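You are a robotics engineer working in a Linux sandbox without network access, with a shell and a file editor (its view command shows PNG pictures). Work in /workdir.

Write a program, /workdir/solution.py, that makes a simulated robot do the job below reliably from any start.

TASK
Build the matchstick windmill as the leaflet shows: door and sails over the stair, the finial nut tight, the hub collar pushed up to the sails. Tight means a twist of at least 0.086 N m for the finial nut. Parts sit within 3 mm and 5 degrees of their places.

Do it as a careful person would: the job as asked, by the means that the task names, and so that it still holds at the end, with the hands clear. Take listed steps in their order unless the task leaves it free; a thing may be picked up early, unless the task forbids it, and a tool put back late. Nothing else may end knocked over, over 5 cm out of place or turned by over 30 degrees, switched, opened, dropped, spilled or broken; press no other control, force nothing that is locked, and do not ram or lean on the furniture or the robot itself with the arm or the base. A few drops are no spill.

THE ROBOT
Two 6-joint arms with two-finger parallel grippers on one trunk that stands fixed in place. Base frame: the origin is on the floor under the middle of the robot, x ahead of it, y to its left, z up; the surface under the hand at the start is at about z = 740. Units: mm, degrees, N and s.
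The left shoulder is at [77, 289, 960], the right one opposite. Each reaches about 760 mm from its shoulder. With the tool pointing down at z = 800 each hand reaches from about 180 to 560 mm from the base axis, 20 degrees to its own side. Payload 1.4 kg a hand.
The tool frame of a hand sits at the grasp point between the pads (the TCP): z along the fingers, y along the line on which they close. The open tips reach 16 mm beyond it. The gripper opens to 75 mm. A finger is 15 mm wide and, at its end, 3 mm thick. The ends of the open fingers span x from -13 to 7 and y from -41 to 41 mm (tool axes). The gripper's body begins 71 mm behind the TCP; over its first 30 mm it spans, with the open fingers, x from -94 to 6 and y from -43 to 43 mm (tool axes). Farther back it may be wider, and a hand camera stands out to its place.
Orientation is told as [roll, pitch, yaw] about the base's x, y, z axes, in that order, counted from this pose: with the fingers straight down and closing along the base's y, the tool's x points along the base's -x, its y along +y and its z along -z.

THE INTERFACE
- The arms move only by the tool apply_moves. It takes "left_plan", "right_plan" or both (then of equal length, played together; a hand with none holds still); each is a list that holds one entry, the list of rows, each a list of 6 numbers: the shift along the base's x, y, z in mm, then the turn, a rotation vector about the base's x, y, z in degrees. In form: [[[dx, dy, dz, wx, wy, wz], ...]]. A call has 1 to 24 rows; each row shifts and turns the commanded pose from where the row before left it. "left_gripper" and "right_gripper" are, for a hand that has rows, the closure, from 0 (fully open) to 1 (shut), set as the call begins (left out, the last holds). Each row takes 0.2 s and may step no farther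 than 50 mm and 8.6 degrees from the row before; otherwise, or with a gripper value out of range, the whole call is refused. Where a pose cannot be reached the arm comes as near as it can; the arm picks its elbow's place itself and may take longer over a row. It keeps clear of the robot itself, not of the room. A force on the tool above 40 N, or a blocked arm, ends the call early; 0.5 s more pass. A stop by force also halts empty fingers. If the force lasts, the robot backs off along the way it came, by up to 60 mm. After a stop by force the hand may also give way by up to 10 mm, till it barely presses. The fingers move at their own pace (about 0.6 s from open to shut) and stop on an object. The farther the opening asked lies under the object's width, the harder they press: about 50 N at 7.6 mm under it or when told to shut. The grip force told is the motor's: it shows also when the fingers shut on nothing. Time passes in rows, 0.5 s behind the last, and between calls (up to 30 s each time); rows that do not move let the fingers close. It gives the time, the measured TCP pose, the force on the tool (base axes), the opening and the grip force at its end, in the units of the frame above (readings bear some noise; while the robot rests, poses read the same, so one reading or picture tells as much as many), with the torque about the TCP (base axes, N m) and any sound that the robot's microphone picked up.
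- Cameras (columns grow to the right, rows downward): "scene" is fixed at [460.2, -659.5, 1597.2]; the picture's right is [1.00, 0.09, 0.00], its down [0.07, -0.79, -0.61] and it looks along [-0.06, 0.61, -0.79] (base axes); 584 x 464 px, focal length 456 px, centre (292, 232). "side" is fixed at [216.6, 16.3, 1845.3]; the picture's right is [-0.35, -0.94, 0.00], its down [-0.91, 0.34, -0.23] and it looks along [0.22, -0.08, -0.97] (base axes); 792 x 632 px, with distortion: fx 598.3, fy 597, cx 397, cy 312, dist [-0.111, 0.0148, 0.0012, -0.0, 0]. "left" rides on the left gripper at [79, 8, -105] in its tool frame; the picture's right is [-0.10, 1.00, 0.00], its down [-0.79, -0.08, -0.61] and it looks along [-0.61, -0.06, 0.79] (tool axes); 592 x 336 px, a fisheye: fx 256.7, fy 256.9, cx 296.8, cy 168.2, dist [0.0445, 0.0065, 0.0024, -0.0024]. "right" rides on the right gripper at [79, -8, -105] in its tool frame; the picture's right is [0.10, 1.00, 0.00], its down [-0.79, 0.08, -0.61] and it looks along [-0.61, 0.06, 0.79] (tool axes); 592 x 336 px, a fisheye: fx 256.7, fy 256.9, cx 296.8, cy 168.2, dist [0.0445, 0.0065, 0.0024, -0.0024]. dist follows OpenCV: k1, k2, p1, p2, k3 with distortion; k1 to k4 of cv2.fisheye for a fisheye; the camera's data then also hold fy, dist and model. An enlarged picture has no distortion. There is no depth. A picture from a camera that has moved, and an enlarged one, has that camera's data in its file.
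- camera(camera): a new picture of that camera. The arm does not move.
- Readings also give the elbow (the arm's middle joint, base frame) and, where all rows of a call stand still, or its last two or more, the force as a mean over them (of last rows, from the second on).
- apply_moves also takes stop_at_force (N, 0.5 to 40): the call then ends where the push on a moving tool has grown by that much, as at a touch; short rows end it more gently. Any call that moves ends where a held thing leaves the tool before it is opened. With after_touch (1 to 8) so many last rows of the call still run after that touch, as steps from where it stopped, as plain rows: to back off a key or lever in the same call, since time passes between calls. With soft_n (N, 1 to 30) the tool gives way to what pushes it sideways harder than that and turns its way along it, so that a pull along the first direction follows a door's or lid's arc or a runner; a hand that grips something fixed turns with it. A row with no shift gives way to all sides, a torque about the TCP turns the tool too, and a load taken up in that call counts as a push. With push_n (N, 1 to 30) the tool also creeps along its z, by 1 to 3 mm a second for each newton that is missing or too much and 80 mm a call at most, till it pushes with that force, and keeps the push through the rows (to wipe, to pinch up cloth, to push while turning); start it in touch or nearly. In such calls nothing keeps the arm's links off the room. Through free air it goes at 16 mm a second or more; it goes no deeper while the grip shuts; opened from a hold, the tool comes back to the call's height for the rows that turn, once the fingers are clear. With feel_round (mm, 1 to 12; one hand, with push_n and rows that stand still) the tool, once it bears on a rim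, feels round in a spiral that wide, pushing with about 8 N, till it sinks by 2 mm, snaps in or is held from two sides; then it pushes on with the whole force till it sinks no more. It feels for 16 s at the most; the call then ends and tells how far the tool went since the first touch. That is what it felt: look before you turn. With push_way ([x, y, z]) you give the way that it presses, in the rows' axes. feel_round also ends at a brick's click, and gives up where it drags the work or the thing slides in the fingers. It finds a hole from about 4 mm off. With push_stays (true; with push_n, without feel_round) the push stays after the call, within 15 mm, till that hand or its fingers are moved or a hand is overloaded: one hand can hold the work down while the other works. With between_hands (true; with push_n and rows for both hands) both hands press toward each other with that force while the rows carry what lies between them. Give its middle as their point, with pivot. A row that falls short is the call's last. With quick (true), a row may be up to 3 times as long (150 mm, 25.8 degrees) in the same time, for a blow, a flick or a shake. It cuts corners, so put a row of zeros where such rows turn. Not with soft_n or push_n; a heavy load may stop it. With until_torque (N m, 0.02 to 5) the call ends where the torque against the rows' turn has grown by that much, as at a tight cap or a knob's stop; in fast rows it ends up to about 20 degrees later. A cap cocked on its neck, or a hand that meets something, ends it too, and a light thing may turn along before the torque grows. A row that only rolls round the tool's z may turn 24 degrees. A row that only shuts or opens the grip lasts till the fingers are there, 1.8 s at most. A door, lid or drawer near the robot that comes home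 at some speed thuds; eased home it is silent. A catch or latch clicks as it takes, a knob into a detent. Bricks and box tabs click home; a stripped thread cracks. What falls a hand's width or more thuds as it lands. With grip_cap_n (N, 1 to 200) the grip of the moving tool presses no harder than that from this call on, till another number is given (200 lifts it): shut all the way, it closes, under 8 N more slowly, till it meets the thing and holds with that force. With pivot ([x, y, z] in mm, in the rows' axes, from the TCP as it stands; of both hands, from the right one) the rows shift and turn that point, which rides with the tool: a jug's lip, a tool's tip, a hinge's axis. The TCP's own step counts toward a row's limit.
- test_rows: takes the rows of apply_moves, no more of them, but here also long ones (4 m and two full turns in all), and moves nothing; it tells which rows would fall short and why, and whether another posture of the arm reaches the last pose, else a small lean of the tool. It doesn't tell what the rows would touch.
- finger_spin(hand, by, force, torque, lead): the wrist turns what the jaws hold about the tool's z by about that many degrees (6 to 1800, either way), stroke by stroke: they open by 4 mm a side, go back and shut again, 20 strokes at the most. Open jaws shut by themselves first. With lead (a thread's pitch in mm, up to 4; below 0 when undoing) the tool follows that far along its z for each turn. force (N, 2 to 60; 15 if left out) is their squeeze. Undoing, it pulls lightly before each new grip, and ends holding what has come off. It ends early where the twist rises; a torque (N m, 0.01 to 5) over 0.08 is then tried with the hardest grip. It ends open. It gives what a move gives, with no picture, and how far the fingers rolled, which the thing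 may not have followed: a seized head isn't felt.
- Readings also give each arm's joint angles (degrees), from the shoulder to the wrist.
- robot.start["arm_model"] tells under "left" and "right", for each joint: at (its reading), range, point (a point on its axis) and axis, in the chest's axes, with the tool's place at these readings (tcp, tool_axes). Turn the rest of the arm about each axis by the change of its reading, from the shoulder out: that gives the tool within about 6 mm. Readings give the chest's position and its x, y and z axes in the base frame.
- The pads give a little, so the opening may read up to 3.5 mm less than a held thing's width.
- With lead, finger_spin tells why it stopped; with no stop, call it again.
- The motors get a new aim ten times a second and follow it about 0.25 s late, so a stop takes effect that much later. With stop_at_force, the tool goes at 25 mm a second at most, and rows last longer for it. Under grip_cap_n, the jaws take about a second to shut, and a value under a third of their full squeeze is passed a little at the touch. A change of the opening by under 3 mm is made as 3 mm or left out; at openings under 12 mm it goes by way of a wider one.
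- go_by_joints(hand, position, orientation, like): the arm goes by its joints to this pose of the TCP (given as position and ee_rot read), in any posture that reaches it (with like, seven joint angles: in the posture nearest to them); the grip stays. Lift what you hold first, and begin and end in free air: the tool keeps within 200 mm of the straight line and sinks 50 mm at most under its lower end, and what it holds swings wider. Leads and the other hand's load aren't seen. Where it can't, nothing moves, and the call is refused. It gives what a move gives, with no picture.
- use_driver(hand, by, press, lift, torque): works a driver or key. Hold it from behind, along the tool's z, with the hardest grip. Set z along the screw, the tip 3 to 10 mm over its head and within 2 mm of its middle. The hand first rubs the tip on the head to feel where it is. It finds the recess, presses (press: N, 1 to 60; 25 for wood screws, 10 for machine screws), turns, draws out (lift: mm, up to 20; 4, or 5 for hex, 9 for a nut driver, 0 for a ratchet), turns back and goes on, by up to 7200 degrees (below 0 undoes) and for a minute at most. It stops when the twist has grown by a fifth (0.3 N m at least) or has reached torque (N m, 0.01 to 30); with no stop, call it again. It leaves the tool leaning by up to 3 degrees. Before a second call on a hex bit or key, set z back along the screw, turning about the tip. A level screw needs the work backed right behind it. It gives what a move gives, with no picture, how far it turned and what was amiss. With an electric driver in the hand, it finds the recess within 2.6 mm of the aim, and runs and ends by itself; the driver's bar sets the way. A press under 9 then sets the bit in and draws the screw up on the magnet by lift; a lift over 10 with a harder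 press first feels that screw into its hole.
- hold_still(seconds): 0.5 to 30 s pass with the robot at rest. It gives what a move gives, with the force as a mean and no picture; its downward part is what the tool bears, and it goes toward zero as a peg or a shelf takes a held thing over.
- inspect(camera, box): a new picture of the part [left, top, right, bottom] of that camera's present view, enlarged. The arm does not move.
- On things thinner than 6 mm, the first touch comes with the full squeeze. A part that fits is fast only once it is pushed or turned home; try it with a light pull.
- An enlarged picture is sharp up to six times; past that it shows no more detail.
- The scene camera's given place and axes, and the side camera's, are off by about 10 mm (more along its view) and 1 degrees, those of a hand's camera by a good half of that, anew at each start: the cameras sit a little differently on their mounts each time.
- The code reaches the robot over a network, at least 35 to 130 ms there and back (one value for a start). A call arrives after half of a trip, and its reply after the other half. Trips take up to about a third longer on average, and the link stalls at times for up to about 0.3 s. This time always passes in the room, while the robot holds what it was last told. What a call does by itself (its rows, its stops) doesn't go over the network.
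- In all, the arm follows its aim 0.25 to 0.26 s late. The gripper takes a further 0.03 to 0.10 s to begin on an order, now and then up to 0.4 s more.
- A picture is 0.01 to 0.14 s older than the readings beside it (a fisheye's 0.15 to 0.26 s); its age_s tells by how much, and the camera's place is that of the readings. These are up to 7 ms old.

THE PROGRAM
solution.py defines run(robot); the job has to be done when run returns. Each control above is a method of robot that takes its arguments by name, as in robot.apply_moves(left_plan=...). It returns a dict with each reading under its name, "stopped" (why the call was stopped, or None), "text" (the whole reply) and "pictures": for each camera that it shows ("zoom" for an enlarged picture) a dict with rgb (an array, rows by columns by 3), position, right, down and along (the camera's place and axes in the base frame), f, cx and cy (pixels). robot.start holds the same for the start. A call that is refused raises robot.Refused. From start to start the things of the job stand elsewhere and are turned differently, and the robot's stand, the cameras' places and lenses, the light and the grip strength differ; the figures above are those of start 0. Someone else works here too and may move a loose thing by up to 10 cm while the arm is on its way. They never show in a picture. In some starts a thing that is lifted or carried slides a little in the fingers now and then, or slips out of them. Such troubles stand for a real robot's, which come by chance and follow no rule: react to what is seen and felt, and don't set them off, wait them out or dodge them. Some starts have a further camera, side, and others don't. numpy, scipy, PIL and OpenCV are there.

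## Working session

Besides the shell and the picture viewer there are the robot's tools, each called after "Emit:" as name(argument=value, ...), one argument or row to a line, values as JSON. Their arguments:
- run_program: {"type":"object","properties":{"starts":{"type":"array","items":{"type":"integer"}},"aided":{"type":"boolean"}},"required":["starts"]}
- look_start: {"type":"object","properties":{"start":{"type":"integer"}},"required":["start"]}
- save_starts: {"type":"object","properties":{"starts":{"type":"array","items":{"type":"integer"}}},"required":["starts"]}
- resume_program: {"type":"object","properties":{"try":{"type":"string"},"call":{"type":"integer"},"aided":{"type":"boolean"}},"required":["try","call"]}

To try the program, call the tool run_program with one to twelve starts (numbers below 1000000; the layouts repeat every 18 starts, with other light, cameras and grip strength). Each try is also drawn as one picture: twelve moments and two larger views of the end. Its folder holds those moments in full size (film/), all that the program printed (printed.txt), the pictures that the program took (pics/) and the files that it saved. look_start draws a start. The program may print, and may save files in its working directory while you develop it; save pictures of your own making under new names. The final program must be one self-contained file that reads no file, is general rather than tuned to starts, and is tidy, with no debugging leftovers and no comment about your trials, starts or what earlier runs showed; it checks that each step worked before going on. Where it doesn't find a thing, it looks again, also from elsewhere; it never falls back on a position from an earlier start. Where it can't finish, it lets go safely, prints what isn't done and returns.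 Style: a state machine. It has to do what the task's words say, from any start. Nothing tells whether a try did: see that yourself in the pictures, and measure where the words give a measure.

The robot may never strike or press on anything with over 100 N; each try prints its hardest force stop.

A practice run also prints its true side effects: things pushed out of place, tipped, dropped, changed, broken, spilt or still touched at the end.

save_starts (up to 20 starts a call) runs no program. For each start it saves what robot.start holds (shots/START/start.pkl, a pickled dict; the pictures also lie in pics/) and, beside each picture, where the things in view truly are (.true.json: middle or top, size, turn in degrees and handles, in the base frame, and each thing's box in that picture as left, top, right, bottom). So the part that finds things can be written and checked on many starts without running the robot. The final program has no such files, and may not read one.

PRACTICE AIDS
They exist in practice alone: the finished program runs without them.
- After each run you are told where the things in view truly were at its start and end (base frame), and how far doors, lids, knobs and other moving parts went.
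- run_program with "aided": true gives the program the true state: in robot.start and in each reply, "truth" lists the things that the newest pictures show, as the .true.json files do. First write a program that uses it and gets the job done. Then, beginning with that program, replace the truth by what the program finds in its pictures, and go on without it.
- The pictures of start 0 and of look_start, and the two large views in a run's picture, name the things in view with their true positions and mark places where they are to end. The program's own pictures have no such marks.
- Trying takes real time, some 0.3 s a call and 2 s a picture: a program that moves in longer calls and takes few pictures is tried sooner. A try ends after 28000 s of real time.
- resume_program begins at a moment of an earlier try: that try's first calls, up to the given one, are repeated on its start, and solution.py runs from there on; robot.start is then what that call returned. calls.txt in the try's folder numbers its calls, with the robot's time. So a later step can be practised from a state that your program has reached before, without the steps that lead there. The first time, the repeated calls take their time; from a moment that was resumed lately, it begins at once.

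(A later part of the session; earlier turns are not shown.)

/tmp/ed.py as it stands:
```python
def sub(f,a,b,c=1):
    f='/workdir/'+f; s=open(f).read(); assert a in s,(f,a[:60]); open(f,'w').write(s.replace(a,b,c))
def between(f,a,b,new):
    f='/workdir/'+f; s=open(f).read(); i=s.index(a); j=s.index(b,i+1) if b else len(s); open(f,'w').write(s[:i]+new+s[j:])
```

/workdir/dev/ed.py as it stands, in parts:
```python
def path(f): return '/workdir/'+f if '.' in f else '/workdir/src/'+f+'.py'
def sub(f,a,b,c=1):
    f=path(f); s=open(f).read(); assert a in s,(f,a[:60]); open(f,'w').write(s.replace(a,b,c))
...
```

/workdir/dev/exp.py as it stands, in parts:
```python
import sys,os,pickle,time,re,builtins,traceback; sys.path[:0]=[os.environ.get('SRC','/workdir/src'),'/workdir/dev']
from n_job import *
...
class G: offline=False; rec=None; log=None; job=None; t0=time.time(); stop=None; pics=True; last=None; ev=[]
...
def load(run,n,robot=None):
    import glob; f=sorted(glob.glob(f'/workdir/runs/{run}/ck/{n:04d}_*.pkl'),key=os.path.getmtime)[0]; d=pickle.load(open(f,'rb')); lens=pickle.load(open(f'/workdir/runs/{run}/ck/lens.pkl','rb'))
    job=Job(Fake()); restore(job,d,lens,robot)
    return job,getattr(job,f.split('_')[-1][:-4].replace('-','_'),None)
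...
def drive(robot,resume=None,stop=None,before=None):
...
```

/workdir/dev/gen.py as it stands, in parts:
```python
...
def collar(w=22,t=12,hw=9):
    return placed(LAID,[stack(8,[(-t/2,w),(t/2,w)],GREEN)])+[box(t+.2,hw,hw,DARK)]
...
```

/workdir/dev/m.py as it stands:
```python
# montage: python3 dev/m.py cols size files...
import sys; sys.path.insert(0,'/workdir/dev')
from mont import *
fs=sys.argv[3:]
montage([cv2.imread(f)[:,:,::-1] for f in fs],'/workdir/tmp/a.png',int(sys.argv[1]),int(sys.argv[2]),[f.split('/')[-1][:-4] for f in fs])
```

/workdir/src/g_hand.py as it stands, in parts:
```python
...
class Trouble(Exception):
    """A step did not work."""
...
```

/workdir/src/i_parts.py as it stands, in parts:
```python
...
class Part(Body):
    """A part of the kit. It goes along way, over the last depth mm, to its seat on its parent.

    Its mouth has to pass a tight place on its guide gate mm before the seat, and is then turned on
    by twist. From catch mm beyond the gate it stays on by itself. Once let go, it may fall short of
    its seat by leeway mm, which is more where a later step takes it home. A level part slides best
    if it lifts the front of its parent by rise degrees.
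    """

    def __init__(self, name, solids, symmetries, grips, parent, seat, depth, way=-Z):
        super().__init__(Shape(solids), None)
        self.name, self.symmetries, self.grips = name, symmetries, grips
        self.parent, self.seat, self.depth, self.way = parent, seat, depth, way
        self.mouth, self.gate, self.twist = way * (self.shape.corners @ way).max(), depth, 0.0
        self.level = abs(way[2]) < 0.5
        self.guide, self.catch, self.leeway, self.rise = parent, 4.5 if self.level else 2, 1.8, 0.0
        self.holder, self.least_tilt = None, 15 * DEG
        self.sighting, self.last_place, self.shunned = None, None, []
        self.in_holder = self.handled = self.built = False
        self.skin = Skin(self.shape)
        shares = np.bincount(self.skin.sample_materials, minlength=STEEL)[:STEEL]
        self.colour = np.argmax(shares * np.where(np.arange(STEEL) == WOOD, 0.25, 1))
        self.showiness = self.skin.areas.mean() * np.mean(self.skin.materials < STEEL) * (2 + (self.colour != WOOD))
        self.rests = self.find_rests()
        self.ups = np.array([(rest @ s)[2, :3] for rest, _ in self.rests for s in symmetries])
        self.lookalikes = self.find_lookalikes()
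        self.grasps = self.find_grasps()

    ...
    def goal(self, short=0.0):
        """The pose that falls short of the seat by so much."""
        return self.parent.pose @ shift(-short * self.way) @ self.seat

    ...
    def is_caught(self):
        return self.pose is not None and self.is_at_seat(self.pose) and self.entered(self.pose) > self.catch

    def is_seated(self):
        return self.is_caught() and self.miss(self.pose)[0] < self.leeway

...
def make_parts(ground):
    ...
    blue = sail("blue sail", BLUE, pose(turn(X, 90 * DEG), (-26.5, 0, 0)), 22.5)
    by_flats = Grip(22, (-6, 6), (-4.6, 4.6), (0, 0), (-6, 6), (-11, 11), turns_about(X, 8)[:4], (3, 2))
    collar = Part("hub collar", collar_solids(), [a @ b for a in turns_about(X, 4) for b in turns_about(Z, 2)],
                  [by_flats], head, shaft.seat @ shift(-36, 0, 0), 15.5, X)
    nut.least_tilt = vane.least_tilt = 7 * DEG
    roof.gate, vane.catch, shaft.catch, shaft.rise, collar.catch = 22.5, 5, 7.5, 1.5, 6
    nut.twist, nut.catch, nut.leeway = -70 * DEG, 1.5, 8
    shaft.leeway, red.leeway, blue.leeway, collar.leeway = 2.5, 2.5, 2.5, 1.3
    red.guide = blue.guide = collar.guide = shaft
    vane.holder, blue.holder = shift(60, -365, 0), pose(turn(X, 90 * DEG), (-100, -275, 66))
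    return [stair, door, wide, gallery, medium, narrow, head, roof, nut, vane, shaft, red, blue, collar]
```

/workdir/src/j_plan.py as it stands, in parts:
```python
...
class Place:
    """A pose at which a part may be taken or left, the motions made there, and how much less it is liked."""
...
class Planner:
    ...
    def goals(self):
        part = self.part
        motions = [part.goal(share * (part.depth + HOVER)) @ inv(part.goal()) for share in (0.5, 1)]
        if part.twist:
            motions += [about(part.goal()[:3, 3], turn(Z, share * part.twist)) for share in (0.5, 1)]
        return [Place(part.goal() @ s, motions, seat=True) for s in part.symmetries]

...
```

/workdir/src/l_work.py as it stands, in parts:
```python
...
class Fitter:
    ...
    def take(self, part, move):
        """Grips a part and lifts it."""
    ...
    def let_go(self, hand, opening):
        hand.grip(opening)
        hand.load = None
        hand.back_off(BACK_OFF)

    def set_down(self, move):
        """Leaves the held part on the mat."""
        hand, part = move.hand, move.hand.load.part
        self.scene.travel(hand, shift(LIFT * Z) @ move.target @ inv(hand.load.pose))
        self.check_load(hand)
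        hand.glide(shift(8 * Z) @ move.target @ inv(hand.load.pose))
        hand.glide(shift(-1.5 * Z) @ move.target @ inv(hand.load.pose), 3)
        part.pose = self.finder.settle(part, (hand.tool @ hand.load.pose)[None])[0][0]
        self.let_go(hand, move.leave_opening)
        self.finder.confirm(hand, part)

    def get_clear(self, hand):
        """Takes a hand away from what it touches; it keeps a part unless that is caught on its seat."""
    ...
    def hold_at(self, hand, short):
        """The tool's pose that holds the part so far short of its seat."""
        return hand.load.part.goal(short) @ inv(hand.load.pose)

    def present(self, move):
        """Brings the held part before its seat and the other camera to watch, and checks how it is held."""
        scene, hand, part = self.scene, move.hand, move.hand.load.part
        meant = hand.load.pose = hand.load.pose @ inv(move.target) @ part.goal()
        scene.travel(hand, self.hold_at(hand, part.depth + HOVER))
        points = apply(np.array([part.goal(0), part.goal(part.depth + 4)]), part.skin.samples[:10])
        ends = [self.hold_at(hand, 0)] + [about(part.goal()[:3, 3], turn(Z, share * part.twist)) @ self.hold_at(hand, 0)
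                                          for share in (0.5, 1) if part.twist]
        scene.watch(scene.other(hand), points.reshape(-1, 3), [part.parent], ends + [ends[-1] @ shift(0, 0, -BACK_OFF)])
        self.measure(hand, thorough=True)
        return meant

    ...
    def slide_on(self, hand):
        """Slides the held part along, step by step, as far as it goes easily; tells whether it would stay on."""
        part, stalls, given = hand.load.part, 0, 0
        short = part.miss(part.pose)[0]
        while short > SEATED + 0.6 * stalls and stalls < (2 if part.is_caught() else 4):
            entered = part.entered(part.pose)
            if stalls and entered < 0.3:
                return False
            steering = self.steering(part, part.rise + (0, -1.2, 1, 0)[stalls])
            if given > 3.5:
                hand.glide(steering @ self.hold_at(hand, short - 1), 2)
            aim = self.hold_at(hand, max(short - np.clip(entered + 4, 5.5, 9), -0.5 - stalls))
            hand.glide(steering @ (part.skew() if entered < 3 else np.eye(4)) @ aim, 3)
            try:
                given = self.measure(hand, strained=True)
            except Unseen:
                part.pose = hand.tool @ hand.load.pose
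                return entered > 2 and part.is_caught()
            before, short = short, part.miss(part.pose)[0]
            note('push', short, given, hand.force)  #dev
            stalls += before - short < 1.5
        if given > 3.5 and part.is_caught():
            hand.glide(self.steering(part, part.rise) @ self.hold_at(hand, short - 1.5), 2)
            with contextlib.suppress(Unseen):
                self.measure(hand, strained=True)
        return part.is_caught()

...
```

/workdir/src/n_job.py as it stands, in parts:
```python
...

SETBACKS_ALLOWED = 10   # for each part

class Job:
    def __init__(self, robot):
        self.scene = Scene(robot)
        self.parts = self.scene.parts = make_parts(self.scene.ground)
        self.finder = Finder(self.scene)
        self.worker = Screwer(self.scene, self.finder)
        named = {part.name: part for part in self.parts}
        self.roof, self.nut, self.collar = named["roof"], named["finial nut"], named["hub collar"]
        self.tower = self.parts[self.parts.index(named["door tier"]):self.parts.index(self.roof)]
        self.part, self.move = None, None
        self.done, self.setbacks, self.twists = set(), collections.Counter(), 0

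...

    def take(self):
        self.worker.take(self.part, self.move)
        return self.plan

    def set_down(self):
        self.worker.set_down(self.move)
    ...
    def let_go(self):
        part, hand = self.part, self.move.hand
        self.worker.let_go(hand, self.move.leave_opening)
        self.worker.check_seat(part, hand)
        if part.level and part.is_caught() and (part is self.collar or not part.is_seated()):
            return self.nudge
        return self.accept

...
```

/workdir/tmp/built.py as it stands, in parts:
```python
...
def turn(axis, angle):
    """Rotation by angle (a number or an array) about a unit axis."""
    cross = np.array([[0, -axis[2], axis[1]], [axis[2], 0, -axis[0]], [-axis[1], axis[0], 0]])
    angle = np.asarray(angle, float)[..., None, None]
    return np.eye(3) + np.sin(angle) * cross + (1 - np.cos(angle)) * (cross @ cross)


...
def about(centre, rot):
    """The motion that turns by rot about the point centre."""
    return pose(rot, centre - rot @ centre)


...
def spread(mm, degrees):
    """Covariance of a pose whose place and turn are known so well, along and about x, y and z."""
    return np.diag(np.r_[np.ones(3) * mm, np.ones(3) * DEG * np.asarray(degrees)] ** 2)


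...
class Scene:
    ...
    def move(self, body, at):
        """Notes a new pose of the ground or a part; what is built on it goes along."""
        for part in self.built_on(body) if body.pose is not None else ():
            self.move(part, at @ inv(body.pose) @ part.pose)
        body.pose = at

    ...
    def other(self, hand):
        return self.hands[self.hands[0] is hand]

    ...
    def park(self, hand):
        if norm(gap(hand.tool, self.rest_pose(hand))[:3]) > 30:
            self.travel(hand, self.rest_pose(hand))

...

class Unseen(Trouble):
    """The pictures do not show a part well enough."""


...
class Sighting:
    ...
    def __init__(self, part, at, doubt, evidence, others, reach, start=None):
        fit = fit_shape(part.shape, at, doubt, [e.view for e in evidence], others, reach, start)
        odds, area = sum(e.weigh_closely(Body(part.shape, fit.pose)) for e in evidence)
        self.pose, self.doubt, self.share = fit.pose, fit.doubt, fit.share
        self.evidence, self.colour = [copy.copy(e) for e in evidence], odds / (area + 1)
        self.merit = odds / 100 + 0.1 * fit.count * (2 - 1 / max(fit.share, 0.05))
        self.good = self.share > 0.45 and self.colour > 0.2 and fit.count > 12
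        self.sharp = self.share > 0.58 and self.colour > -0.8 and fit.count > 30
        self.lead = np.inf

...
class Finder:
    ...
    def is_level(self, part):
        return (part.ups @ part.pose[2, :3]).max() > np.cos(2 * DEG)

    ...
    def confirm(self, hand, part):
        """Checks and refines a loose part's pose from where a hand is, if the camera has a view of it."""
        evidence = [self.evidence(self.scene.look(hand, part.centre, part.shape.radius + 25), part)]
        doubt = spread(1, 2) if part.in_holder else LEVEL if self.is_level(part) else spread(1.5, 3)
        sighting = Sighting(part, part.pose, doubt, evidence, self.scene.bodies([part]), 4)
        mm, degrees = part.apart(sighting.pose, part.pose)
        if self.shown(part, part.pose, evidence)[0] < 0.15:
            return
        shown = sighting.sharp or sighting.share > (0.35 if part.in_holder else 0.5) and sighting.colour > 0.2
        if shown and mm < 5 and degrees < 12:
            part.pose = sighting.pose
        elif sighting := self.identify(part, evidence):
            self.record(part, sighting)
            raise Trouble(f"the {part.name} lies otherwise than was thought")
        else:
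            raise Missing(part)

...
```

```bash
cd /workdir; export OMP_NUM_THREADS=1 OPENBLAS_NUM_THREADS=1; cp -r src tmp/src_043; cat dev/ed.py; cat > /tmp/e1.py <<'E'
import sys; sys.path.insert(0,'/workdir/dev')
from ed import *
sub('k_find','self.sharp = self.share > 0.58 and self.colour > -0.8 and fit.count > 30',
 'self.sharp = self.share > (0.58 if self.colour > -0.8 else 0.7) and fit.count > 30')
sub('k_find','''doubt = spread(1, 2) if part.in_holder else LEVEL if self.is_level(part) else spread(1.5, 3)''',
 '''doubt = spread(1, 2) if part.in_holder else LEVEL / 3 if self.is_level(part) else spread(1.5, 3)''')
sub('l_work','''        self.let_go(hand, move.leave_opening)
        self.finder.confirm(hand, part)
''','''        self.let_go(hand, move.leave_opening)
        with contextlib.suppress(Elsewhere, Missing):
            self.finder.confirm(hand, part)
''')
sub('k_find','''class Unseen(Trouble):''','''class Elsewhere(Trouble):
    """A part is seen, but lies otherwise than was thought."""


class Unseen(Trouble):''')
sub('k_find','raise Trouble(f"the {part.name} lies otherwise','raise Elsewhere(f"the {part.name} lies otherwise')
sub('l_work','''        meant = hand.load.pose = hand.load.pose @ inv(move.target) @ part.goal()
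''','''        meant = hand.load.pose = hand.load.pose @ inv(move.target) @ part.goal(part.halt)
        scene.park(scene.other(hand))
''')
sub('l_work','''        ends = [self.hold_at(hand, 0)] + [about(part.goal()[:3, 3], turn(Z, share * part.twist)) @ self.hold_at(hand, 0)
                                          for share in (0.5, 1) if part.twist]
''','''        ends = [about(part.goal()[:3, 3], turn(Z, angle)) @ self.hold_at(hand, part.halt)
                for angle in sorted({0, part.twist / 2, part.twist}, key=abs)]
''')
sub('l_work','while short > SEATED + 0.6 * stalls and stalls < (2 if part.is_caught() else 4):',
 'while short - part.halt > SEATED + 0.6 * stalls and stalls < (2 if part.is_caught() else 4):')
sub('l_work','5.5, 9), -0.5 - stalls))','5.5, 9), part.halt - 0.5 - stalls))')
sub('j_plan','''        motions = [part.goal(share * (part.depth + HOVER)) @ inv(part.goal()) for share in (0.5, 1)]
''','''        goal = part.goal(part.halt)
        motions = [part.goal(share * (part.depth + HOVER)) @ inv(goal) for share in (0.5, 1)]
''')
sub('j_plan','motions += [about(part.goal()[:3, 3], turn','motions += [about(goal[:3, 3], turn')
sub('j_plan','return [Place(part.goal() @ s, motions','return [Place(goal @ s, motions')
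sub('i_parts','''its seat by leeway mm, which is more where a later step takes it home. A level part slides best
    if it lifts the front of its parent by rise degrees.''','''its seat by leeway mm, which is more where a later step takes it home. A level part slides best
    if it lifts the front of its parent by rise degrees; it may be let go halt mm early, and then pushed.''')
sub('i_parts','''        self.holder, self.least_tilt = None, 15 * DEG''','''        self.holder, self.least_tilt, self.halt = None, 15 * DEG, 0.0''')
sub('i_parts','''    red.guide = blue.guide = collar.guide = shaft
''','''    red.guide = blue.guide = collar.guide = shaft
    collar.halt = 4.0
''')
sub('n_job','SETBACKS_ALLOWED = 10   # for each part','SETBACKS_ALLOWED = 12   # for each part\nCARRIES_ALLOWED = 16    # for each part')
sub('n_job','self.done, self.setbacks, self.twists = set(), collections.Counter(), 0','self.done, self.twists = set(), 0\n        self.setbacks, self.carries = collections.Counter(), collections.Counter()')
sub('n_job','''    def take(self):
        self.worker.take''','''    def take(self):
        self.carries[self.part] += 1
        if self.carries[self.part] > CARRIES_ALLOWED:
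            return self.give_up
        self.worker.take''')
sub('n_job','if part.level and part.is_caught() and (part is self.collar or not part.is_seated()):','if part.level and part.is_caught() and not part.is_seated():')
E
python3 /tmp/e1.py; sed -n '/def snapshot/,/def replay/p' dev/exp.py
```

```text
def path(f): return '/workdir/'+f if '.' in f else '/workdir/src/'+f+'.py'
def sub(f,a,b,c=1):
    f=path(f); s=open(f).read(); assert a in s,(f,a[:60]); open(f,'w').write(s.replace(a,b,c))
def between(f,a,b,new):
    f=path(f); s=open(f).read(); i=s.index(a); j=s.index(b,i+1) if b else len(s); open(f,'w').write(s[:i]+new+s[j:])
def snapshot(job):
    S=job.scene; P=job.parts
    H=[{k:v for k,v in h.__dict__.items() if k not in('robot','load','lens','reply')} for h in S.hands]
    L=[h.load and (P.index(h.load.part),h.load.grasp,h.load.pose) for h in S.hands]
    R=[{k:v for k,v in h.reply.items() if k!='pictures'} for h in S.hands]; m=job.move
    d=dict(H=H,L=L,R=R,lens=[h.lens for h in S.hands],board=S.board.pose,ground=S.ground.pose,P=[(p.pose,p.built,p.in_holder,p.last_place,p.handled) for p in P],done=job.done,n=G.rec.n,part=job.part and P.index(job.part),
           move=m and (S.hands.index(m.hand),m.grasp,(m.pick_opening,m.leave_opening),m.source,m.target,m.final))
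    return d
def save(job,tag):
    d=snapshot(job); os.makedirs('ck',exist_ok=True)
    if not os.path.exists('ck/lens.pkl'): pickle.dump(d['lens'],open('ck/lens.pkl','wb'))
    del d['lens']; pickle.dump(d,open('ck/%04d_%s.pkl'%(G.rec.n,tag),'wb'))
class Fake:
    Refused=KeyError
    def __init__(s): s.start=pickle.load(open('/workdir/shots/0/start.pkl','rb'))
def load(run,n,robot=None):
    import glob; f=sorted(glob.glob(f'/workdir/runs/{run}/ck/{n:04d}_*.pkl'),key=os.path.getmtime)[0]; d=pickle.load(open(f,'rb')); lens=pickle.load(open(f'/workdir/runs/{run}/ck/lens.pkl','rb'))
    job=Job(Fake()); restore(job,d,lens,robot)
    return job,getattr(job,f.split('_')[-1][:-4].replace('-','_'),None)
def restore(job,d,lens,robot):
    S=job.scene; P=job.parts; rec=robot and Rec(robot,d['n']); S.robot=rec or S.robot; G.job=job
    for h,x,l,r,le in zip(S.hands,d['H'],d['L'],d['R'],lens):
        h.__dict__.update(x); h.robot=rec; h.reply=r; h.lens=le; h.load=l and Load(P[l[0]],l[1],l[2])
    S.set_board(d['board']); S.ground.pose=d['ground']; job.done=d['done']; job.part=None if d['part'] is None else P[d['part']]
    if 'survey' in job.done: S.keep_out=[S.surroundings]
    for p,x in zip(P,d['P']):
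        p.pose,p.built,p.in_holder,p.last_place=x[:4]; p.handled=x[4] if len(x)>4 else p.built; p.in_holder=p.in_holder and p.pose is not None
        if p.handled: p.holder=None
    m=d['move']; job.move=m and Move(*([] if 'src_041' in os.environ.get('SRC','') else [job.part]),S.hands[m[0]],*m[1:])
def note(kind,*a):
    S=G.job and G.job.scene
    if kind=='state':
        job,st=a; G.job=job; n=st.__name__
        if n!='choose':
            w('==',n,job.part.name if job.part else '','%.0fs'%(time.time()-G.t0)); G.last=n
            if G.rec and not G.offline: save(job,n.replace('_','-'))
        if G.stop and G.stop(job,n): raise Done
    elif kind=='trouble':
        tb=traceback.extract_tb(a[0].__traceback__); w('!!',a[0],'<'.join(t.name for t in tb[::-1][:5])); G.ev.append('%d %s: %s'%(G.rec.n,G.last,str(a[0])[:70]))
    elif kind=='seen':
        p,s=a; w(' seen',p.name,(p.centre-S.board.pose[:3,3]) if S else '','up',p.pose[2,:3].round(2).tolist(),'s%.2f c%.1f lead %.1f n%d'%(s.share,s.colour,s.lead,len(s.evidence)))
        if S: overlay(s.evidence[0].view,[p],S.bodies([p]),'seen_'+p.name[:4])
    elif kind=='confirm':
        p,s=a; w(' confirm',fmt(gap(p.pose,s.pose)),'s%.2f c%.1f'%(s.share,s.colour),cams([s.evidence[0].view])); overlay(s.evidence[0].view,[Body(p.shape,s.pose)],S.bodies([p]),'confirm_'+p.name[:4])
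    elif kind=='load':
        p,s,at,n=a; w(' load',fmt(gap(at,s.pose)),'s%.2f c%.1f n%d'%(s.share,s.colour,n),cams([e.view for e in s.evidence]))
        for k,e in enumerate(s.evidence): overlay(e.view,[Body(p.shape,s.pose)],S.bodies([p]),'load%d_'%k+p.name[:4])
    elif kind=='joint':
        p,at,F,V=a; H=[h for h in F if isinstance(h,Hand)]; f,g=F[p],F[p.parent]
        w(' joint own',fmt(gap(at,f.pose)),'%.2f'%f.share,'par',fmt(gap(p.parent.pose,g.pose)),'%.2f'%g.share,*['hand %s %.2f'%(fmt(gap(h.tool,F[h].pose)),F[h].share) for h in H],' '.join('%.1f'%F[b].share for b in F if b not in (p,p.parent,*H)))
        B=[Body(b.gripper().shape if b in H else b.shape,x.pose) for b,x in F.items()]
        for k,v in enumerate(V):
            v=copy.copy(v); v.screens=[s for s in v.screens if s.shape not in [b.shape for b in B]]; overlay(v,B,S.standing(list(F)),'joint%d_'%k+p.name[:4])
    elif kind=='measured':
        p,st=a; R=p.parent.pose[:3,:3]; off=(apply(p.pose,p.mouth)-apply(p.skew()@p.goal(p.gate),p.mouth))@(p.skew()[:3,:3]@R); w('  rel%s'%('*' if st else ''),fmt(np.r_[off,gap(p.skew()@p.goal(),p.pose)[3:]]))
    elif kind=='mill':
        B,F,V=a; w(' mill',' '.join('%s %.1f/%.1f(%.1f)'%(p.name[:3],norm(apply(p.place(),p.shape.centre)-apply(f.pose,p.shape.centre)),p.apart(p.place(),f.pose)[1],f.share) for p,f in zip(B,F)),cams(V))
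        for k,v in enumerate(V): overlay(v,[Body(p.shape,f.pose) for p,f in zip(B,F)],S.standing(B),'mill%d'%k)
    elif kind=='plan':
        pl,m=a; T=m.target@m.grasp.tool; w(' plan',''.join('LR'[h] for _,h,_ in pl.legs),'cost %.1f'%pl.cost,'w',m.grasp.width,'open',m.pick_opening,m.leave_opening,'lean %.0f'%(np.arccos(-T[2,2])/DEG),'q',(m.hand.model.joints(T)/DEG).round())
    elif kind=='bymill': a[0].expected and w(' bymill %.2f/%d'%(a[0].share,a[0].count),fmt(a[1]))
    elif kind=='missed': w(' missed',fmt(a[0]))
    elif kind=='seat': w(' seat %.1f aside %.1f abs'%a[1:],fmt(gap(a[0].place(),a[0].pose)))
    else: w(' '+kind,*[round(float(x),1) if isinstance(x,(float,np.floating)) else x for x in a])
builtins.note=note
def start_no(): return int(re.search(r'start(\d+)',os.getcwd()).group(1))
def seed(S,i):
    T=TR.things(i); B=TR.board_of(T); Q=TR.poses(T,B,S.parts); off=S.board.pose@inv(shift(*B,752))
    for p in S.parts: p.pose=off@Q[p.name] if p.name in Q else None
def drive(robot,resume=None,stop=None,before=None):
    G.stop=stop
    try:
        if resume: job,state=load(*resume,robot)
        else: job=Job(Rec(robot)); state=None
        G.job=job
        if before: state=before(job) or state
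        job.run(state)
    except Done: print('stopped at',G.last,job.part and job.part.name)
    except Exception: t=traceback.format_exc(); w(t); print(''.join(t.splitlines(True)[-5:]))
    print('calls',G.rec.n,'%.0fs'%(time.time()-G.t0))
class Replay:
    Refused=KeyError
    def __init__(s,run,n): s.run=run; s.n=n; s.start=None
    def __getattr__(s,name):
        def call(**k):
            s.n+=1; f=f'/workdir/runs/{s.run}/r/{s.n:04d}.pkl'
            if not os.path.exists(f) or s.n>G.until: raise Done
            nm,kk,d=pickle.load(open(f,'rb'))
            if nm!=name: print('diverged at',s.n,nm,name); raise Done
            for p in d['pictures'].values(): p['rgb']=cv2.imdecode(p['rgb'],1)
            return d
        return call
def replay(run,n,until=1e9,state=None,stop=None):
```

```bash
cd /workdir; export OMP_NUM_THREADS=1 OPENBLAS_NUM_THREADS=1; cat dev/plans.sh; cat solution.py; time bash dev/plans.sh 2>&1 | tail -20 | cut -c1-220
```

```text
export OMP_NUM_THREADS=1 OPENBLAS_NUM_THREADS=1; cd /workdir
python3 dev/t11.py 0 2 3 4 5 6 9 12 14 > tmp/o1.txt 2>&1 & python3 dev/t11.py 1 7 8 10 11 13 15 16 17 > tmp/o2.txt 2>&1; wait; tail -q -n +3 tmp/o1.txt tmp/o2.txt | sort -n
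import sys; sys.path.insert(0,'/workdir/dev')
from exp import *
def before(job):
    for h in job.scene.hands: h.trail=TRAIL.copy()
def run(robot):
    drive(robot,resume=('041_start45',654),before=before,stop=lambda j,n: n=='recover' and len(G.ev)>5)
0 [474.  30.] 5s roof:R16 fini:R20 <l8/0> <l12/0> <l12/0> <l12/0>
1 [474.  30.] 5s stai:LL6 head:L15 fini:R12 <l8/0> <l12/0> <l12/0> <l12/0>
2 [374.  80.] 6s stai:LL4 head:L13 wind:RL6 <l8/0> <l12/0> <l12/0> <l12/0>
3 [374. 180.] 14s head:RL12 roof:RL11 fini:L19 tail:L17 wind:LL6 <l8/0> red :R16 <l12/0> <l12/0> hub :R19 <l12/0>
4 [374.  30.] 7s wind:RL6 <l8/0> <l12/0> <l12/0> hub :RL7 <l12/0>
5 [474.  80.] 8s stai:LL5 head:R17 roof:R17 tail:RL13 <l8/0> red :L18 <l12/0> <l12/0> <l12/0>
6 [424. 180.] 9s stai:RL15 roof:R16 tail:RL11 <l8/0> red :L13 <l12/0> <l12/0> hub :RL6 <l12/0>
7 [424. 180.] 26s (blue aside for fini) fini:RR21 tail:RL11 <l8/0> <l12/0> <l12/0> hub :RL6 <l12/0>
8 [474.  80.] 14s stai:L19 head:RR19 roof:R14 fini:R25 tail:RL15 <l8/0> <l12/0> <l12/0> <l12/0>
9 [474. 130.] 14s head:R22 fini:RL28 tail:RL13 <l8/0> <l12/0> <l12/0> hub :L15 <l12/0>
10 [524. 180.] 12s stai:LL5 head:RLL12 roof:RL12 tail:RL18 <l8/0> red :L26 <l12/0> <l12/0> <l12/0>
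11 [474. 230.] 13s stai:L16 fini:RL29 tail:RL14 <l8/0> red :L14 <l12/0> <l12/0> <l12/0>
12 [474. 130.] 22s stai:LL5 head:LL14 roof:RL11 fini:R22 tail:RL12 <l8/0> red :L16 <l12/0> <l12/0> hub :L15 <l12/0>
13 [424.  80.] 5s roof:R14 fini:R14 tail:R13 <l8/0> <l12/0> <l12/0> hub :RL6 <l12/0>
14 [374. 180.] 10s stai:L18 roof:L13 fini:LL22 tail:L17 wind:LL6 <l8/0> red :L20 <l12/0> <l12/0> hub :R19 <l12/0>
15 [474. 130.] 14s door:LL6 roof:R22 fini:L23 tail:RL12 <l8/0> red :R13 <l12/0> <l12/0> hub :L15 <l12/0>
16 [424.  80.] 5s tail:R13 <l8/0> red :R12 <l12/0> <l12/0> hub :RL6 <l12/0>
17 [474.  30.] 5s head:R15 <l8/0> red :RR35 <l12/0> <l12/0> <l12/0>
real	1m47.612s
user	3m27.405s
sys	0m0.671s
```

```bash
cd /workdir; cat > solution.py <<'E'
import sys; sys.path.insert(0,'/workdir/dev')
from exp import *
def run(robot):
    drive(robot,resume=('043_start45',773),stop=lambda j,n: n=='recover' and len(G.ev)>5)
E
ls runs/043_start45/ck | grep 0773; ls runs | tail -3; head -5 runs/043_start45/calls.txt; tail -2 runs/043_start45/calls.txt; grep -n "halt" src/*.py | wc -l
```

```text
0773_accept.pkl
0773_locate.pkl
0773_make-room.pkl
0773_plan.pkl
0773_take.pkl
041_start45
042_start45
043_start45
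1 10.8 s apply_moves
2 10.9 s inspect
3 11.0 s inspect
4 11.2 s inspect
5 12.9 s apply_moves
862 1716.4 s apply_moves
863 1717.2 s go_by_joints
8
```

Emit:
resume_program(
  try="043_start45",
  call=773,
)

```text
start 45: the program ran to its end; ended at 1612 s after 44 calls; force stops 0; side effects: mill hub is still touched; picture: runs/044_start45/film.png
truly, at the start (base frame, mm): door tier middle [572.0, 264.0, 772.0], turned -95.0 degrees; wide tier middle [349.0, 492.0, 772.0], turned 97.0 degrees; mill gallery middle [572.0, 448.0, 766.0], turned -14.0 degrees; medium tier middle [442.0, 549.0, 772.0], turned -89.0 degrees; narrow tier middle [368.0, 343.0, 772.0], turned 170.0 degrees; door stair middle [494.0, 430.0, 758.0], turned 172.0 degrees; mill head middle [613.0, -209.0, 781.0], turned -179.0 degrees; mill roof middle [467.0, -81.0, 763.0], turned 69.0 degrees; tail vane middle [543.0, -235.0, 778.0], turned -90.0 degrees; wind shaft middle [401.0, -10.0, 760.0], turned -90.0 degrees; sail arm middle [398.0, 19.0, 764.0], turned 176.0 degrees; sail arm middle [374.0, -145.0, 818.0], turned -174.0 degrees; hub collar middle [374.0, -240.0, 763.0], turned -90.0 degrees; finial nut middle [595.0, 95.0, 761.0], turned -141.0 degrees; rubbing cork middle [319.0, -432.0, 771.0], turned -90.0 degrees; burnisher middle [389.0, -432.0, 779.0], turned -90.0 degrees
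truly, at the end (base frame, mm): door tier middle [499.0, 130.0, 784.0], turned -92.0 degrees; wide tier middle [499.0, 130.0, 814.0], turned 90.0 degrees; mill gallery middle [499.0, 131.0, 838.0], turned -90.0 degrees; medium tier middle [499.0, 131.0, 862.0], turned -180.0 degrees; narrow tier middle [499.0, 131.0, 892.0], turned 180.0 degrees; door stair middle [451.0, 131.0, 770.0], turned -90.0 degrees; mill head middle [507.0, 131.0, 931.0], turned -92.0 degrees; mill roof middle [499.0, 131.0, 939.0], turned 90.0 degrees; tail vane middle [541.0, 130.0, 941.0], turned -92.0 degrees; wind shaft middle [456.0, 133.0, 916.0], turned -92.0 degrees; sail arm middle [449.0, 134.0, 915.0], turned 90.0 degrees; sail arm middle [442.0, 134.0, 915.0], turned -2.0 degrees; hub collar middle [406.0, 133.0, 915.0], turned -71.0 degrees; finial nut middle [499.0, 131.0, 962.0], turned 97.0 degrees; mill ground middle [489.0, 130.0, 763.0], turned -90.0 degrees; windmill kit board middle [474.0, 130.0, 759.0], turned -90.0 degrees
setback: the hub collar is not seen in the hand
setback: the hub collar and its seat are not seen well
setback: the hub collar is not seen in the hand
setback: the hub collar is not seen in the hand
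setback: the hub collar is not seen in the hand
setback: the hub collar is not seen in the hand
stopped at recover hub collar
calls 817 325s
```

```bash
cd /workdir; export OMP_NUM_THREADS=1 OPENBLAS_NUM_THREADS=1; cut -c1-190 runs/044_start45/log.txt | sed -n 5,80p; ls runs/044_start45/o
```

```text
773  plan L cost 16.2 w 22 open 38 38 lean 51 q [ 32.   3. 127.   5. 114.  16.]
773 == take hub collar 240s
778  confirm [0.4 -0.7 -0.0|-0.0 -0.0 0.4] s0.77 c0.5 cam 0.87/20
779  missed [5.6 0.6 2.0|-0.2 0.6 0.1]
780  closed 23.7 22
783  load [-0.9 0.4 -0.5|0.8 2.4 0.2] s0.44 c-0.8 n5 cam 0.81/26
783 !! the hub collar is not seen in the hand sight_load<check_load<take<take<run
783 == recover hub collar 258s
785 == plan hub collar 259s
785  plan L cost 9.7 w 22 open None 38 lean 51 q [ 32.   2. 127.   5. 114.  16.]
785 == present hub collar 259s
790  joint own [-0.8 0.8 -0.3|-0.1 -0.1 -0.1] 0.25 par [-0.6 0.3 0.3|0.0 0.1 -0.4] 0.79 hand [-0.6 0.8 0.4|-0.1 0.0 -0.1] 0.54 1.0 0.0 0.0 0.9 0.7 0.6
790  joint own [-0.8 0.8 -0.2|-0.1 -0.1 -0.1] 0.25 par [-0.6 0.2 0.5|0.1 0.0 -0.4] 0.79 hand [-0.6 0.8 0.5|-0.1 0.0 -0.1] 0.54 1.0 0.0 0.0 0.9 0.7 0.6
790  load [-0.9 -0.0 -0.4|-0.1 0.3 0.0] s0.37 c0.7 n5 cam 0.00/0 0.85/250
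790  joint own [-0.2 0.5 -0.3|-0.2 0.0 -0.0] 0.32 par [-0.5 0.4 0.2|0.0 0.1 -0.4] 0.79 hand [-0.7 1.1 0.3|-0.1 -0.0 -0.2] 0.55 1.0 0.0 0.0 0.9 0.7 0.6
790 !! the hub collar and its seat are not seen well measure<present<present<run
790 == recover hub collar 272s
793 == plan hub collar 279s
793  plan L cost 4.7 w 22 open None 38 lean 52 q [ 33.   2. 127.   5. 114.  16.]
793 == present hub collar 279s
797  joint own [-0.2 0.6 -0.1|-0.1 0.0 0.1] 0.27 par [-0.2 -0.1 0.3|0.1 -0.1 -0.3] 0.71 hand [-0.5 0.6 0.1|-0.1 -0.0 0.0] 0.57 0.9 0.0 0.0 0.9 0.6 0.6
797  joint own [-0.1 0.5 -0.1|-0.1 0.0 0.1] 0.28 par [-0.3 -0.2 0.4|0.0 -0.1 -0.3] 0.73 hand [-0.5 0.5 0.2|-0.1 -0.0 0.0] 0.57 0.9 0.0 0.0 0.9 0.6 0.6
797  load [1.4 -0.2 -0.1|-0.5 -1.1 -0.5] s0.33 c1.3 n5 cam 0.00/0 0.86/287
797 !! the hub collar is not seen in the hand sight_load<measure<present<present<run
797 == recover hub collar 287s
803  load [-0.6 0.4 -0.0|0.8 1.6 0.1] s0.45 c-0.6 n5 cam 0.97/35
803 !! the hub collar is not seen in the hand sight_load<check_load<set_down<recover<run
803 == recover hub collar 299s
805 == plan hub collar 300s
805  plan L cost 10.7 w 22 open None 38 lean 52 q [ 32.   2. 127.   5. 114.  15.]
805 == present hub collar 300s
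810  joint own [0.4 0.5 -0.1|-0.1 -0.0 0.1] 0.31 par [-0.3 0.3 0.3|0.1 -0.1 -0.3] 0.74 hand [-0.1 0.5 0.2|-0.1 0.0 0.0] 0.54 1.0 0.0 0.0 0.9 0.6 0.7
810  joint own [0.4 0.4 0.0|-0.1 -0.1 0.1] 0.31 par [-0.3 0.2 0.5|0.0 -0.1 -0.3] 0.75 hand [-0.1 0.5 0.2|-0.1 -0.0 0.0] 0.54 1.0 0.0 0.0 0.9 0.6 0.7
810  load [1.4 -0.1 0.0|-0.2 -1.5 -0.1] s0.34 c1.4 n5 cam 0.00/0 0.86/273
810 !! the hub collar is not seen in the hand sight_load<measure<present<present<run
810 == recover hub collar 311s
813 == plan hub collar 317s
813  plan L cost 16.7 w 22 open None 38 lean 52 q [ 33.   2. 127.   5. 114.  16.]
813 == present hub collar 317s
817  joint own [0.1 0.8 -0.0|-0.1 0.3 0.1] 0.31 par [-0.2 0.1 0.3|0.1 -0.1 -0.2] 0.83 hand [-0.5 0.8 0.2|-0.0 0.0 0.0] 0.58 1.0 0.0 0.0 0.9 0.6 0.7
817  joint own [0.0 0.7 0.1|-0.1 0.2 0.1] 0.31 par [-0.2 0.0 0.4|0.1 -0.2 -0.3] 0.83 hand [-0.5 0.8 0.3|-0.0 -0.0 0.0] 0.58 0.9 0.0 0.0 0.9 0.6 0.7
817  load [1.7 -0.1 -0.1|-0.5 -0.9 -0.0] s0.30 c1.5 n5 cam 0.00/0 0.85/269
817 !! the hub collar is not seen in the hand sight_load<measure<present<present<run
817 == recover hub collar 325s
0778_confirm_hub .jpg
0783_load0_hub .jpg
0790_joint0_hub .jpg
0790_joint1_hub .jpg
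0790_load0_hub .jpg
0790_load1_hub .jpg
0797_joint0_hub .jpg
0797_joint1_hub .jpg
0797_load0_hub .jpg
0797_load1_hub .jpg
0803_load0_hub .jpg
0810_joint0_hub .jpg
0810_joint1_hub .jpg
0810_load0_hub .jpg
0810_load1_hub .jpg
0817_joint0_hub .jpg
0817_joint1_hub .jpg
0817_load0_hub .jpg
0817_load1_hub .jpg
```

```bash
cd /workdir; export OMP_NUM_THREADS=1 OPENBLAS_NUM_THREADS=1; O=runs/044_start45/o; python3 dev/m.py 4 400 $O/0778_conf* $O/0783_load* $O/0790_load* ; sed -n '/^class Hand/,$p' src/g_hand.py
```

```text
class Hand:
    """One arm with its gripper and camera. Poses are true ones unless they are called read."""

    def __init__(self, robot, name):
        self.robot, self.name, self.side = robot, name, SIDES[name]
        self.model, self.play = ArmModel(self.side), np.zeros(6)
        self.read(robot.start)
        self.command, self.in_step = self.q.copy(), True
        self.trail = TRAIL.copy()
        self.lens = robot.start["pictures"][name]
        self.read_mount = inv(self.reading) @ camera_pose(self.lens)
        self.mount_error, self.mount_known = np.eye(4), False
        rgb = self.lens["rgb"].reshape(-1, 3) + 1.0
        rgb = rgb[rgb.max(1) > np.percentile(rgb.max(1), 35)]
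        self.gain = 1 / np.median(rgb / rgb.mean(1, keepdims=True), 0)
        self.load = None

    def read(self, reply):
        angles = Rotation.from_euler("xyz", reply[f"{self.name}_ee_rot"], degrees=True)
        self.reading = pose(angles.as_matrix() @ DOWN, reply[f"{self.name}_position"])
        self.q = inverse(self.side, self.reading)
        self.opening = reply[f"{self.name}_grip_width"]
        self.force = np.array(reply[f"{self.name}_ft_force"])
        self.reply = reply

    @property
    def tool(self):
        return self.model.true(self.q, self.play)

    @property
    def mount(self):
        return self.mount_error @ self.read_mount

    def bearing(self, point):
        """The heading from the shoulder toward a point."""
        return np.arctan2(*(point - shoulder(self.side))[1::-1])

    def gripper(self):
        return Body(gripper_shape(self.side, round(self.opening * 4) / 4), self.tool)

    def arm(self, q=None):
        """The beam and the arm's links, from the shoulder out."""
        stand, frames = self.model.ends(self.model.x)[0], links(self.side, self.q if q is None else q)
        return [Body(BEAM, stand @ shift(BEAM_MIDDLE))] + [Body(s, stand @ frames[k]) for k, s in LINK_SHAPES.items()]

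    def outline(self):
        return [self.gripper()] + self.arm()[1:]

    # Moves

    def run(self, commands, **options):
        """Plays a list of joint commands, split where one is too long for a row."""
        steps = []
        for before, command in itertools.pairwise([self.command, *commands]):
            steps.extend(joint_line(self.side, before, command, 48))
        for first in range(0, len(steps), 24):
            chunk, before = np.array(steps[first:first + 24]), self.q
            tools = forward(self.side, np.vstack([self.command, chunk]))
            rows = gaps(tools[:-1], tools[1:]) / np.r_[1, 1, 1, DEG, DEG, DEG]
            self.read(self.robot.apply_moves(**{f"{self.name}_plan": [rows.tolist()]}, **options))
            self.command = chunk[-1]
            self.track_backlash(before, chunk)
            if self.reply["stopped"]:
                self.command = self.q.copy()
                raise Stopped(f"the {self.name} arm was stopped: {self.reply['stopped']}")
            if "out of reach" in self.reply["text"]:
                self.reset()
                raise NoWay(f"the {self.name} arm fell short")

    def reset(self):
        """Sets the commanded pose outright, after a call that has left it somewhere near the hand."""
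        self.command, before = self.q.copy(), self.q
        angles = Rotation.from_matrix(self.reading[:3, :3] @ DOWN).as_euler("xyz", degrees=True)
        try:
            self.read(self.robot.go_by_joints(hand=self.name, position=self.reading[:3, 3].tolist(),
                                              orientation=angles.tolist(), like=self.reply[f"{self.name}_joint angles"]))
            self.in_step = True
        except self.robot.Refused:
            self.in_step = False
        self.track_backlash(before, [self.command])

    def track_backlash(self, before, commands):
        motor = [before]
        for command in commands:
            motor.append(np.clip(motor[-1], command - self.trail[1], command - self.trail[0]))
        steps = np.diff(motor, axis=0)
        made, wanted = self.q - before, motor[-1] - before
        one_way = np.abs(steps).sum(0) < np.abs(wanted) + 0.1 * DEG
        for step in np.where(one_way, made / len(steps), steps):
            self.play = np.clip(self.play + step / ArmModel.BACKLASH, -1, 1)

    def follow(self, path, **options):
        """Goes through joint readings, leading each joint by as much as it trails."""
        way, run, commands = np.zeros(6), np.zeros(6), []
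        for step, q in zip(np.diff([self.q, *path], axis=0), path):
            way, run = np.clip(way + step / (0.25 * FRICTION), -1, 1), np.where(run * step < 0, 0, run) + step
            drag = DRAG * np.clip(step, -DEG, DEG)
            commands.append(q + self.trail.mean(0) + way * np.diff(self.trail, axis=0)[0] / 2 + drag)
        self.run(commands, **options)
        for joint in np.flatnonzero((np.abs(run) > 2 * FRICTION) & (np.abs(step) < DEG)):
            k, trailed = int(run[joint] > 0), (self.command - self.q - drag)[joint]
            self.trail[k, joint] += 0.08 * np.clip(trailed - self.trail[k, joint], -0.4 * DEG, 0.4 * DEG)

    def joints_along(self, tools):
        """Joint readings for a row of poses that begins where the hand is."""
        path, play = self.model.joints(tools, self.play), [self.play]
        for step in np.diff(np.vstack([self.q, path]), axis=0):
            play.append(np.clip(play[-1] + step / ArmModel.BACKLASH, -1, 1))
        return self.model.joints(tools, np.array(play[1:]))

    def glide(self, tool, step=6.0):
        """Goes straight to a pose, by step mm a row and more slowly at the end."""
        way = gap(self.tool, tool)
        near = moved(self.tool, way * max(1 - step / 3 / (norm(way[:3]) + 1e-6), 0))
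        self.follow(self.joints_along(np.vstack([straight(self.tool, near, step), straight(near, tool, 1.1)])))

    def peck(self, point, spot, way, beyond):
        """Carries a point of the tool through a spot and some way beyond, by turning one joint alone."""
        driver, rate, rest = self.line_up(point, spot, way)
        command, length = rest.copy(), (spot - apply(self.tool, point)) @ way + beyond
        command[driver] = self.q[driver] + rate * length + np.sign(rate) * FRICTION[driver] * 1.3
        self.run([*np.linspace(rest, command, 5), command])

    def line_up(self, point, spot, way, tolerance=0.45):
        """Sets two joints so that a turn of a third carries a point of the tool through a spot.

        A joint cannot make a small step, for it sticks and then slips; so it takes a run-up, from
        the side away from the work, until it happens to stop in the right place. Gives the third
        joint and its turn for a millimetre along way.
        """
        slopes = jacobian(self.side, self.q, apply(self.tool, point))[:3].T
        driver = int(np.argmax(np.abs(unit(slopes) @ way) - 0.1 * (norm(slopes) < 300) - (norm(slopes) < 120)))
        pair = list(max(itertools.combinations(np.delete(np.arange(5), driver), 2), key=lambda two: abs(
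            np.linalg.det(unit(slopes[[driver, *two]]))) / (norm(slopes) * SCATTER)[list(two)].sum()))
        sides = np.where(slopes @ way > 0, 1.0, -1.0)
        rest, lead = self.q.copy(), FRICTION * 1.25
        for attempt in range(14):
            turns = np.zeros(6)
            for _ in range(2):
                reached = apply(self.model.true(self.q + turns, self.play), point)
                turns[[driver] + pair] += np.linalg.solve(slopes[[driver] + pair].T, spot - reached)
            across = (slopes - np.outer(slopes @ way / (slopes[driver] @ way), slopes[driver])) * turns[:, None]
            if norm(across.sum(0)) < tolerance * (1 + attempt / 14):
                break
            moving = [j for j in pair if norm(across[j]) > 0.6 * tolerance] or pair
            play = np.where(np.isin(np.arange(6), moving), sides, self.play)
            wanted = self.q + turns + ArmModel.BACKLASH * (play - self.play)
            back, fore = rest.copy(), rest.copy()
            back[moving] = (wanted - sides * (RUN_UP + FRICTION))[moving]
            fore[moving] = (wanted + sides * lead)[moving]
            self.run([back, back, back, fore, fore])
            self.play[moving] = sides[moving]
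            lead[moving] += 0.6 * (sides * (wanted - self.q))[moving]
            rest[moving] = (self.q + 0.3 * sides * FRICTION)[moving]
        return driver, 1 / (slopes[driver] @ way), rest

    def grip(self, opening, **options):
        closure = float(np.clip(1 - opening / FULL_OPENING, 0, 1))
        self.run([self.command], **{f"{self.name}_gripper": closure}, **options)

    def squeeze(self, force):
        self.grip(0, grip_cap_n=force)
        if self.reply[f"{self.name}_grasp_force"] < 0.6 * force:
            self.run([self.command] * 3)

    def back_off(self, distance):
        self.glide(self.tool @ shift(0, 0, -distance))

    # The camera

    def picture(self, point, radius):
        """An enlarged view of a ball in the room."""
        lens, local = self.lens, apply(inv(self.tool @ self.mount), point)
        off = np.arctan2(norm(local[:2]), local[2])
        off *= 1 + sum(k * off ** (2 * n + 2) for n, k in enumerate(lens["dist"]))
        middle = unit(local[:2]) * off * lens["f"] + [lens["cx"], lens["cy"]]
        size = np.array(lens["rgb"].shape[1::-1])
        half = np.clip(np.arctan2(radius, norm(local)) * lens["f"], 50, size[1] / 2)
        middle = np.clip(middle, half, size - half)
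        frame = np.r_[middle - half, middle + half].round().astype(int).tolist()
        picture = self.robot.inspect(camera=self.name, box=frame)["pictures"]["zoom"]
        mount = self.mount_error @ inv(self.reading) @ camera_pose(picture)
        mount[:3, 3] = self.mount[:3, 3]
        return View(picture, self.tool, mount, point, self.gain, [self.gripper(), *self.arm()[:3]])
```

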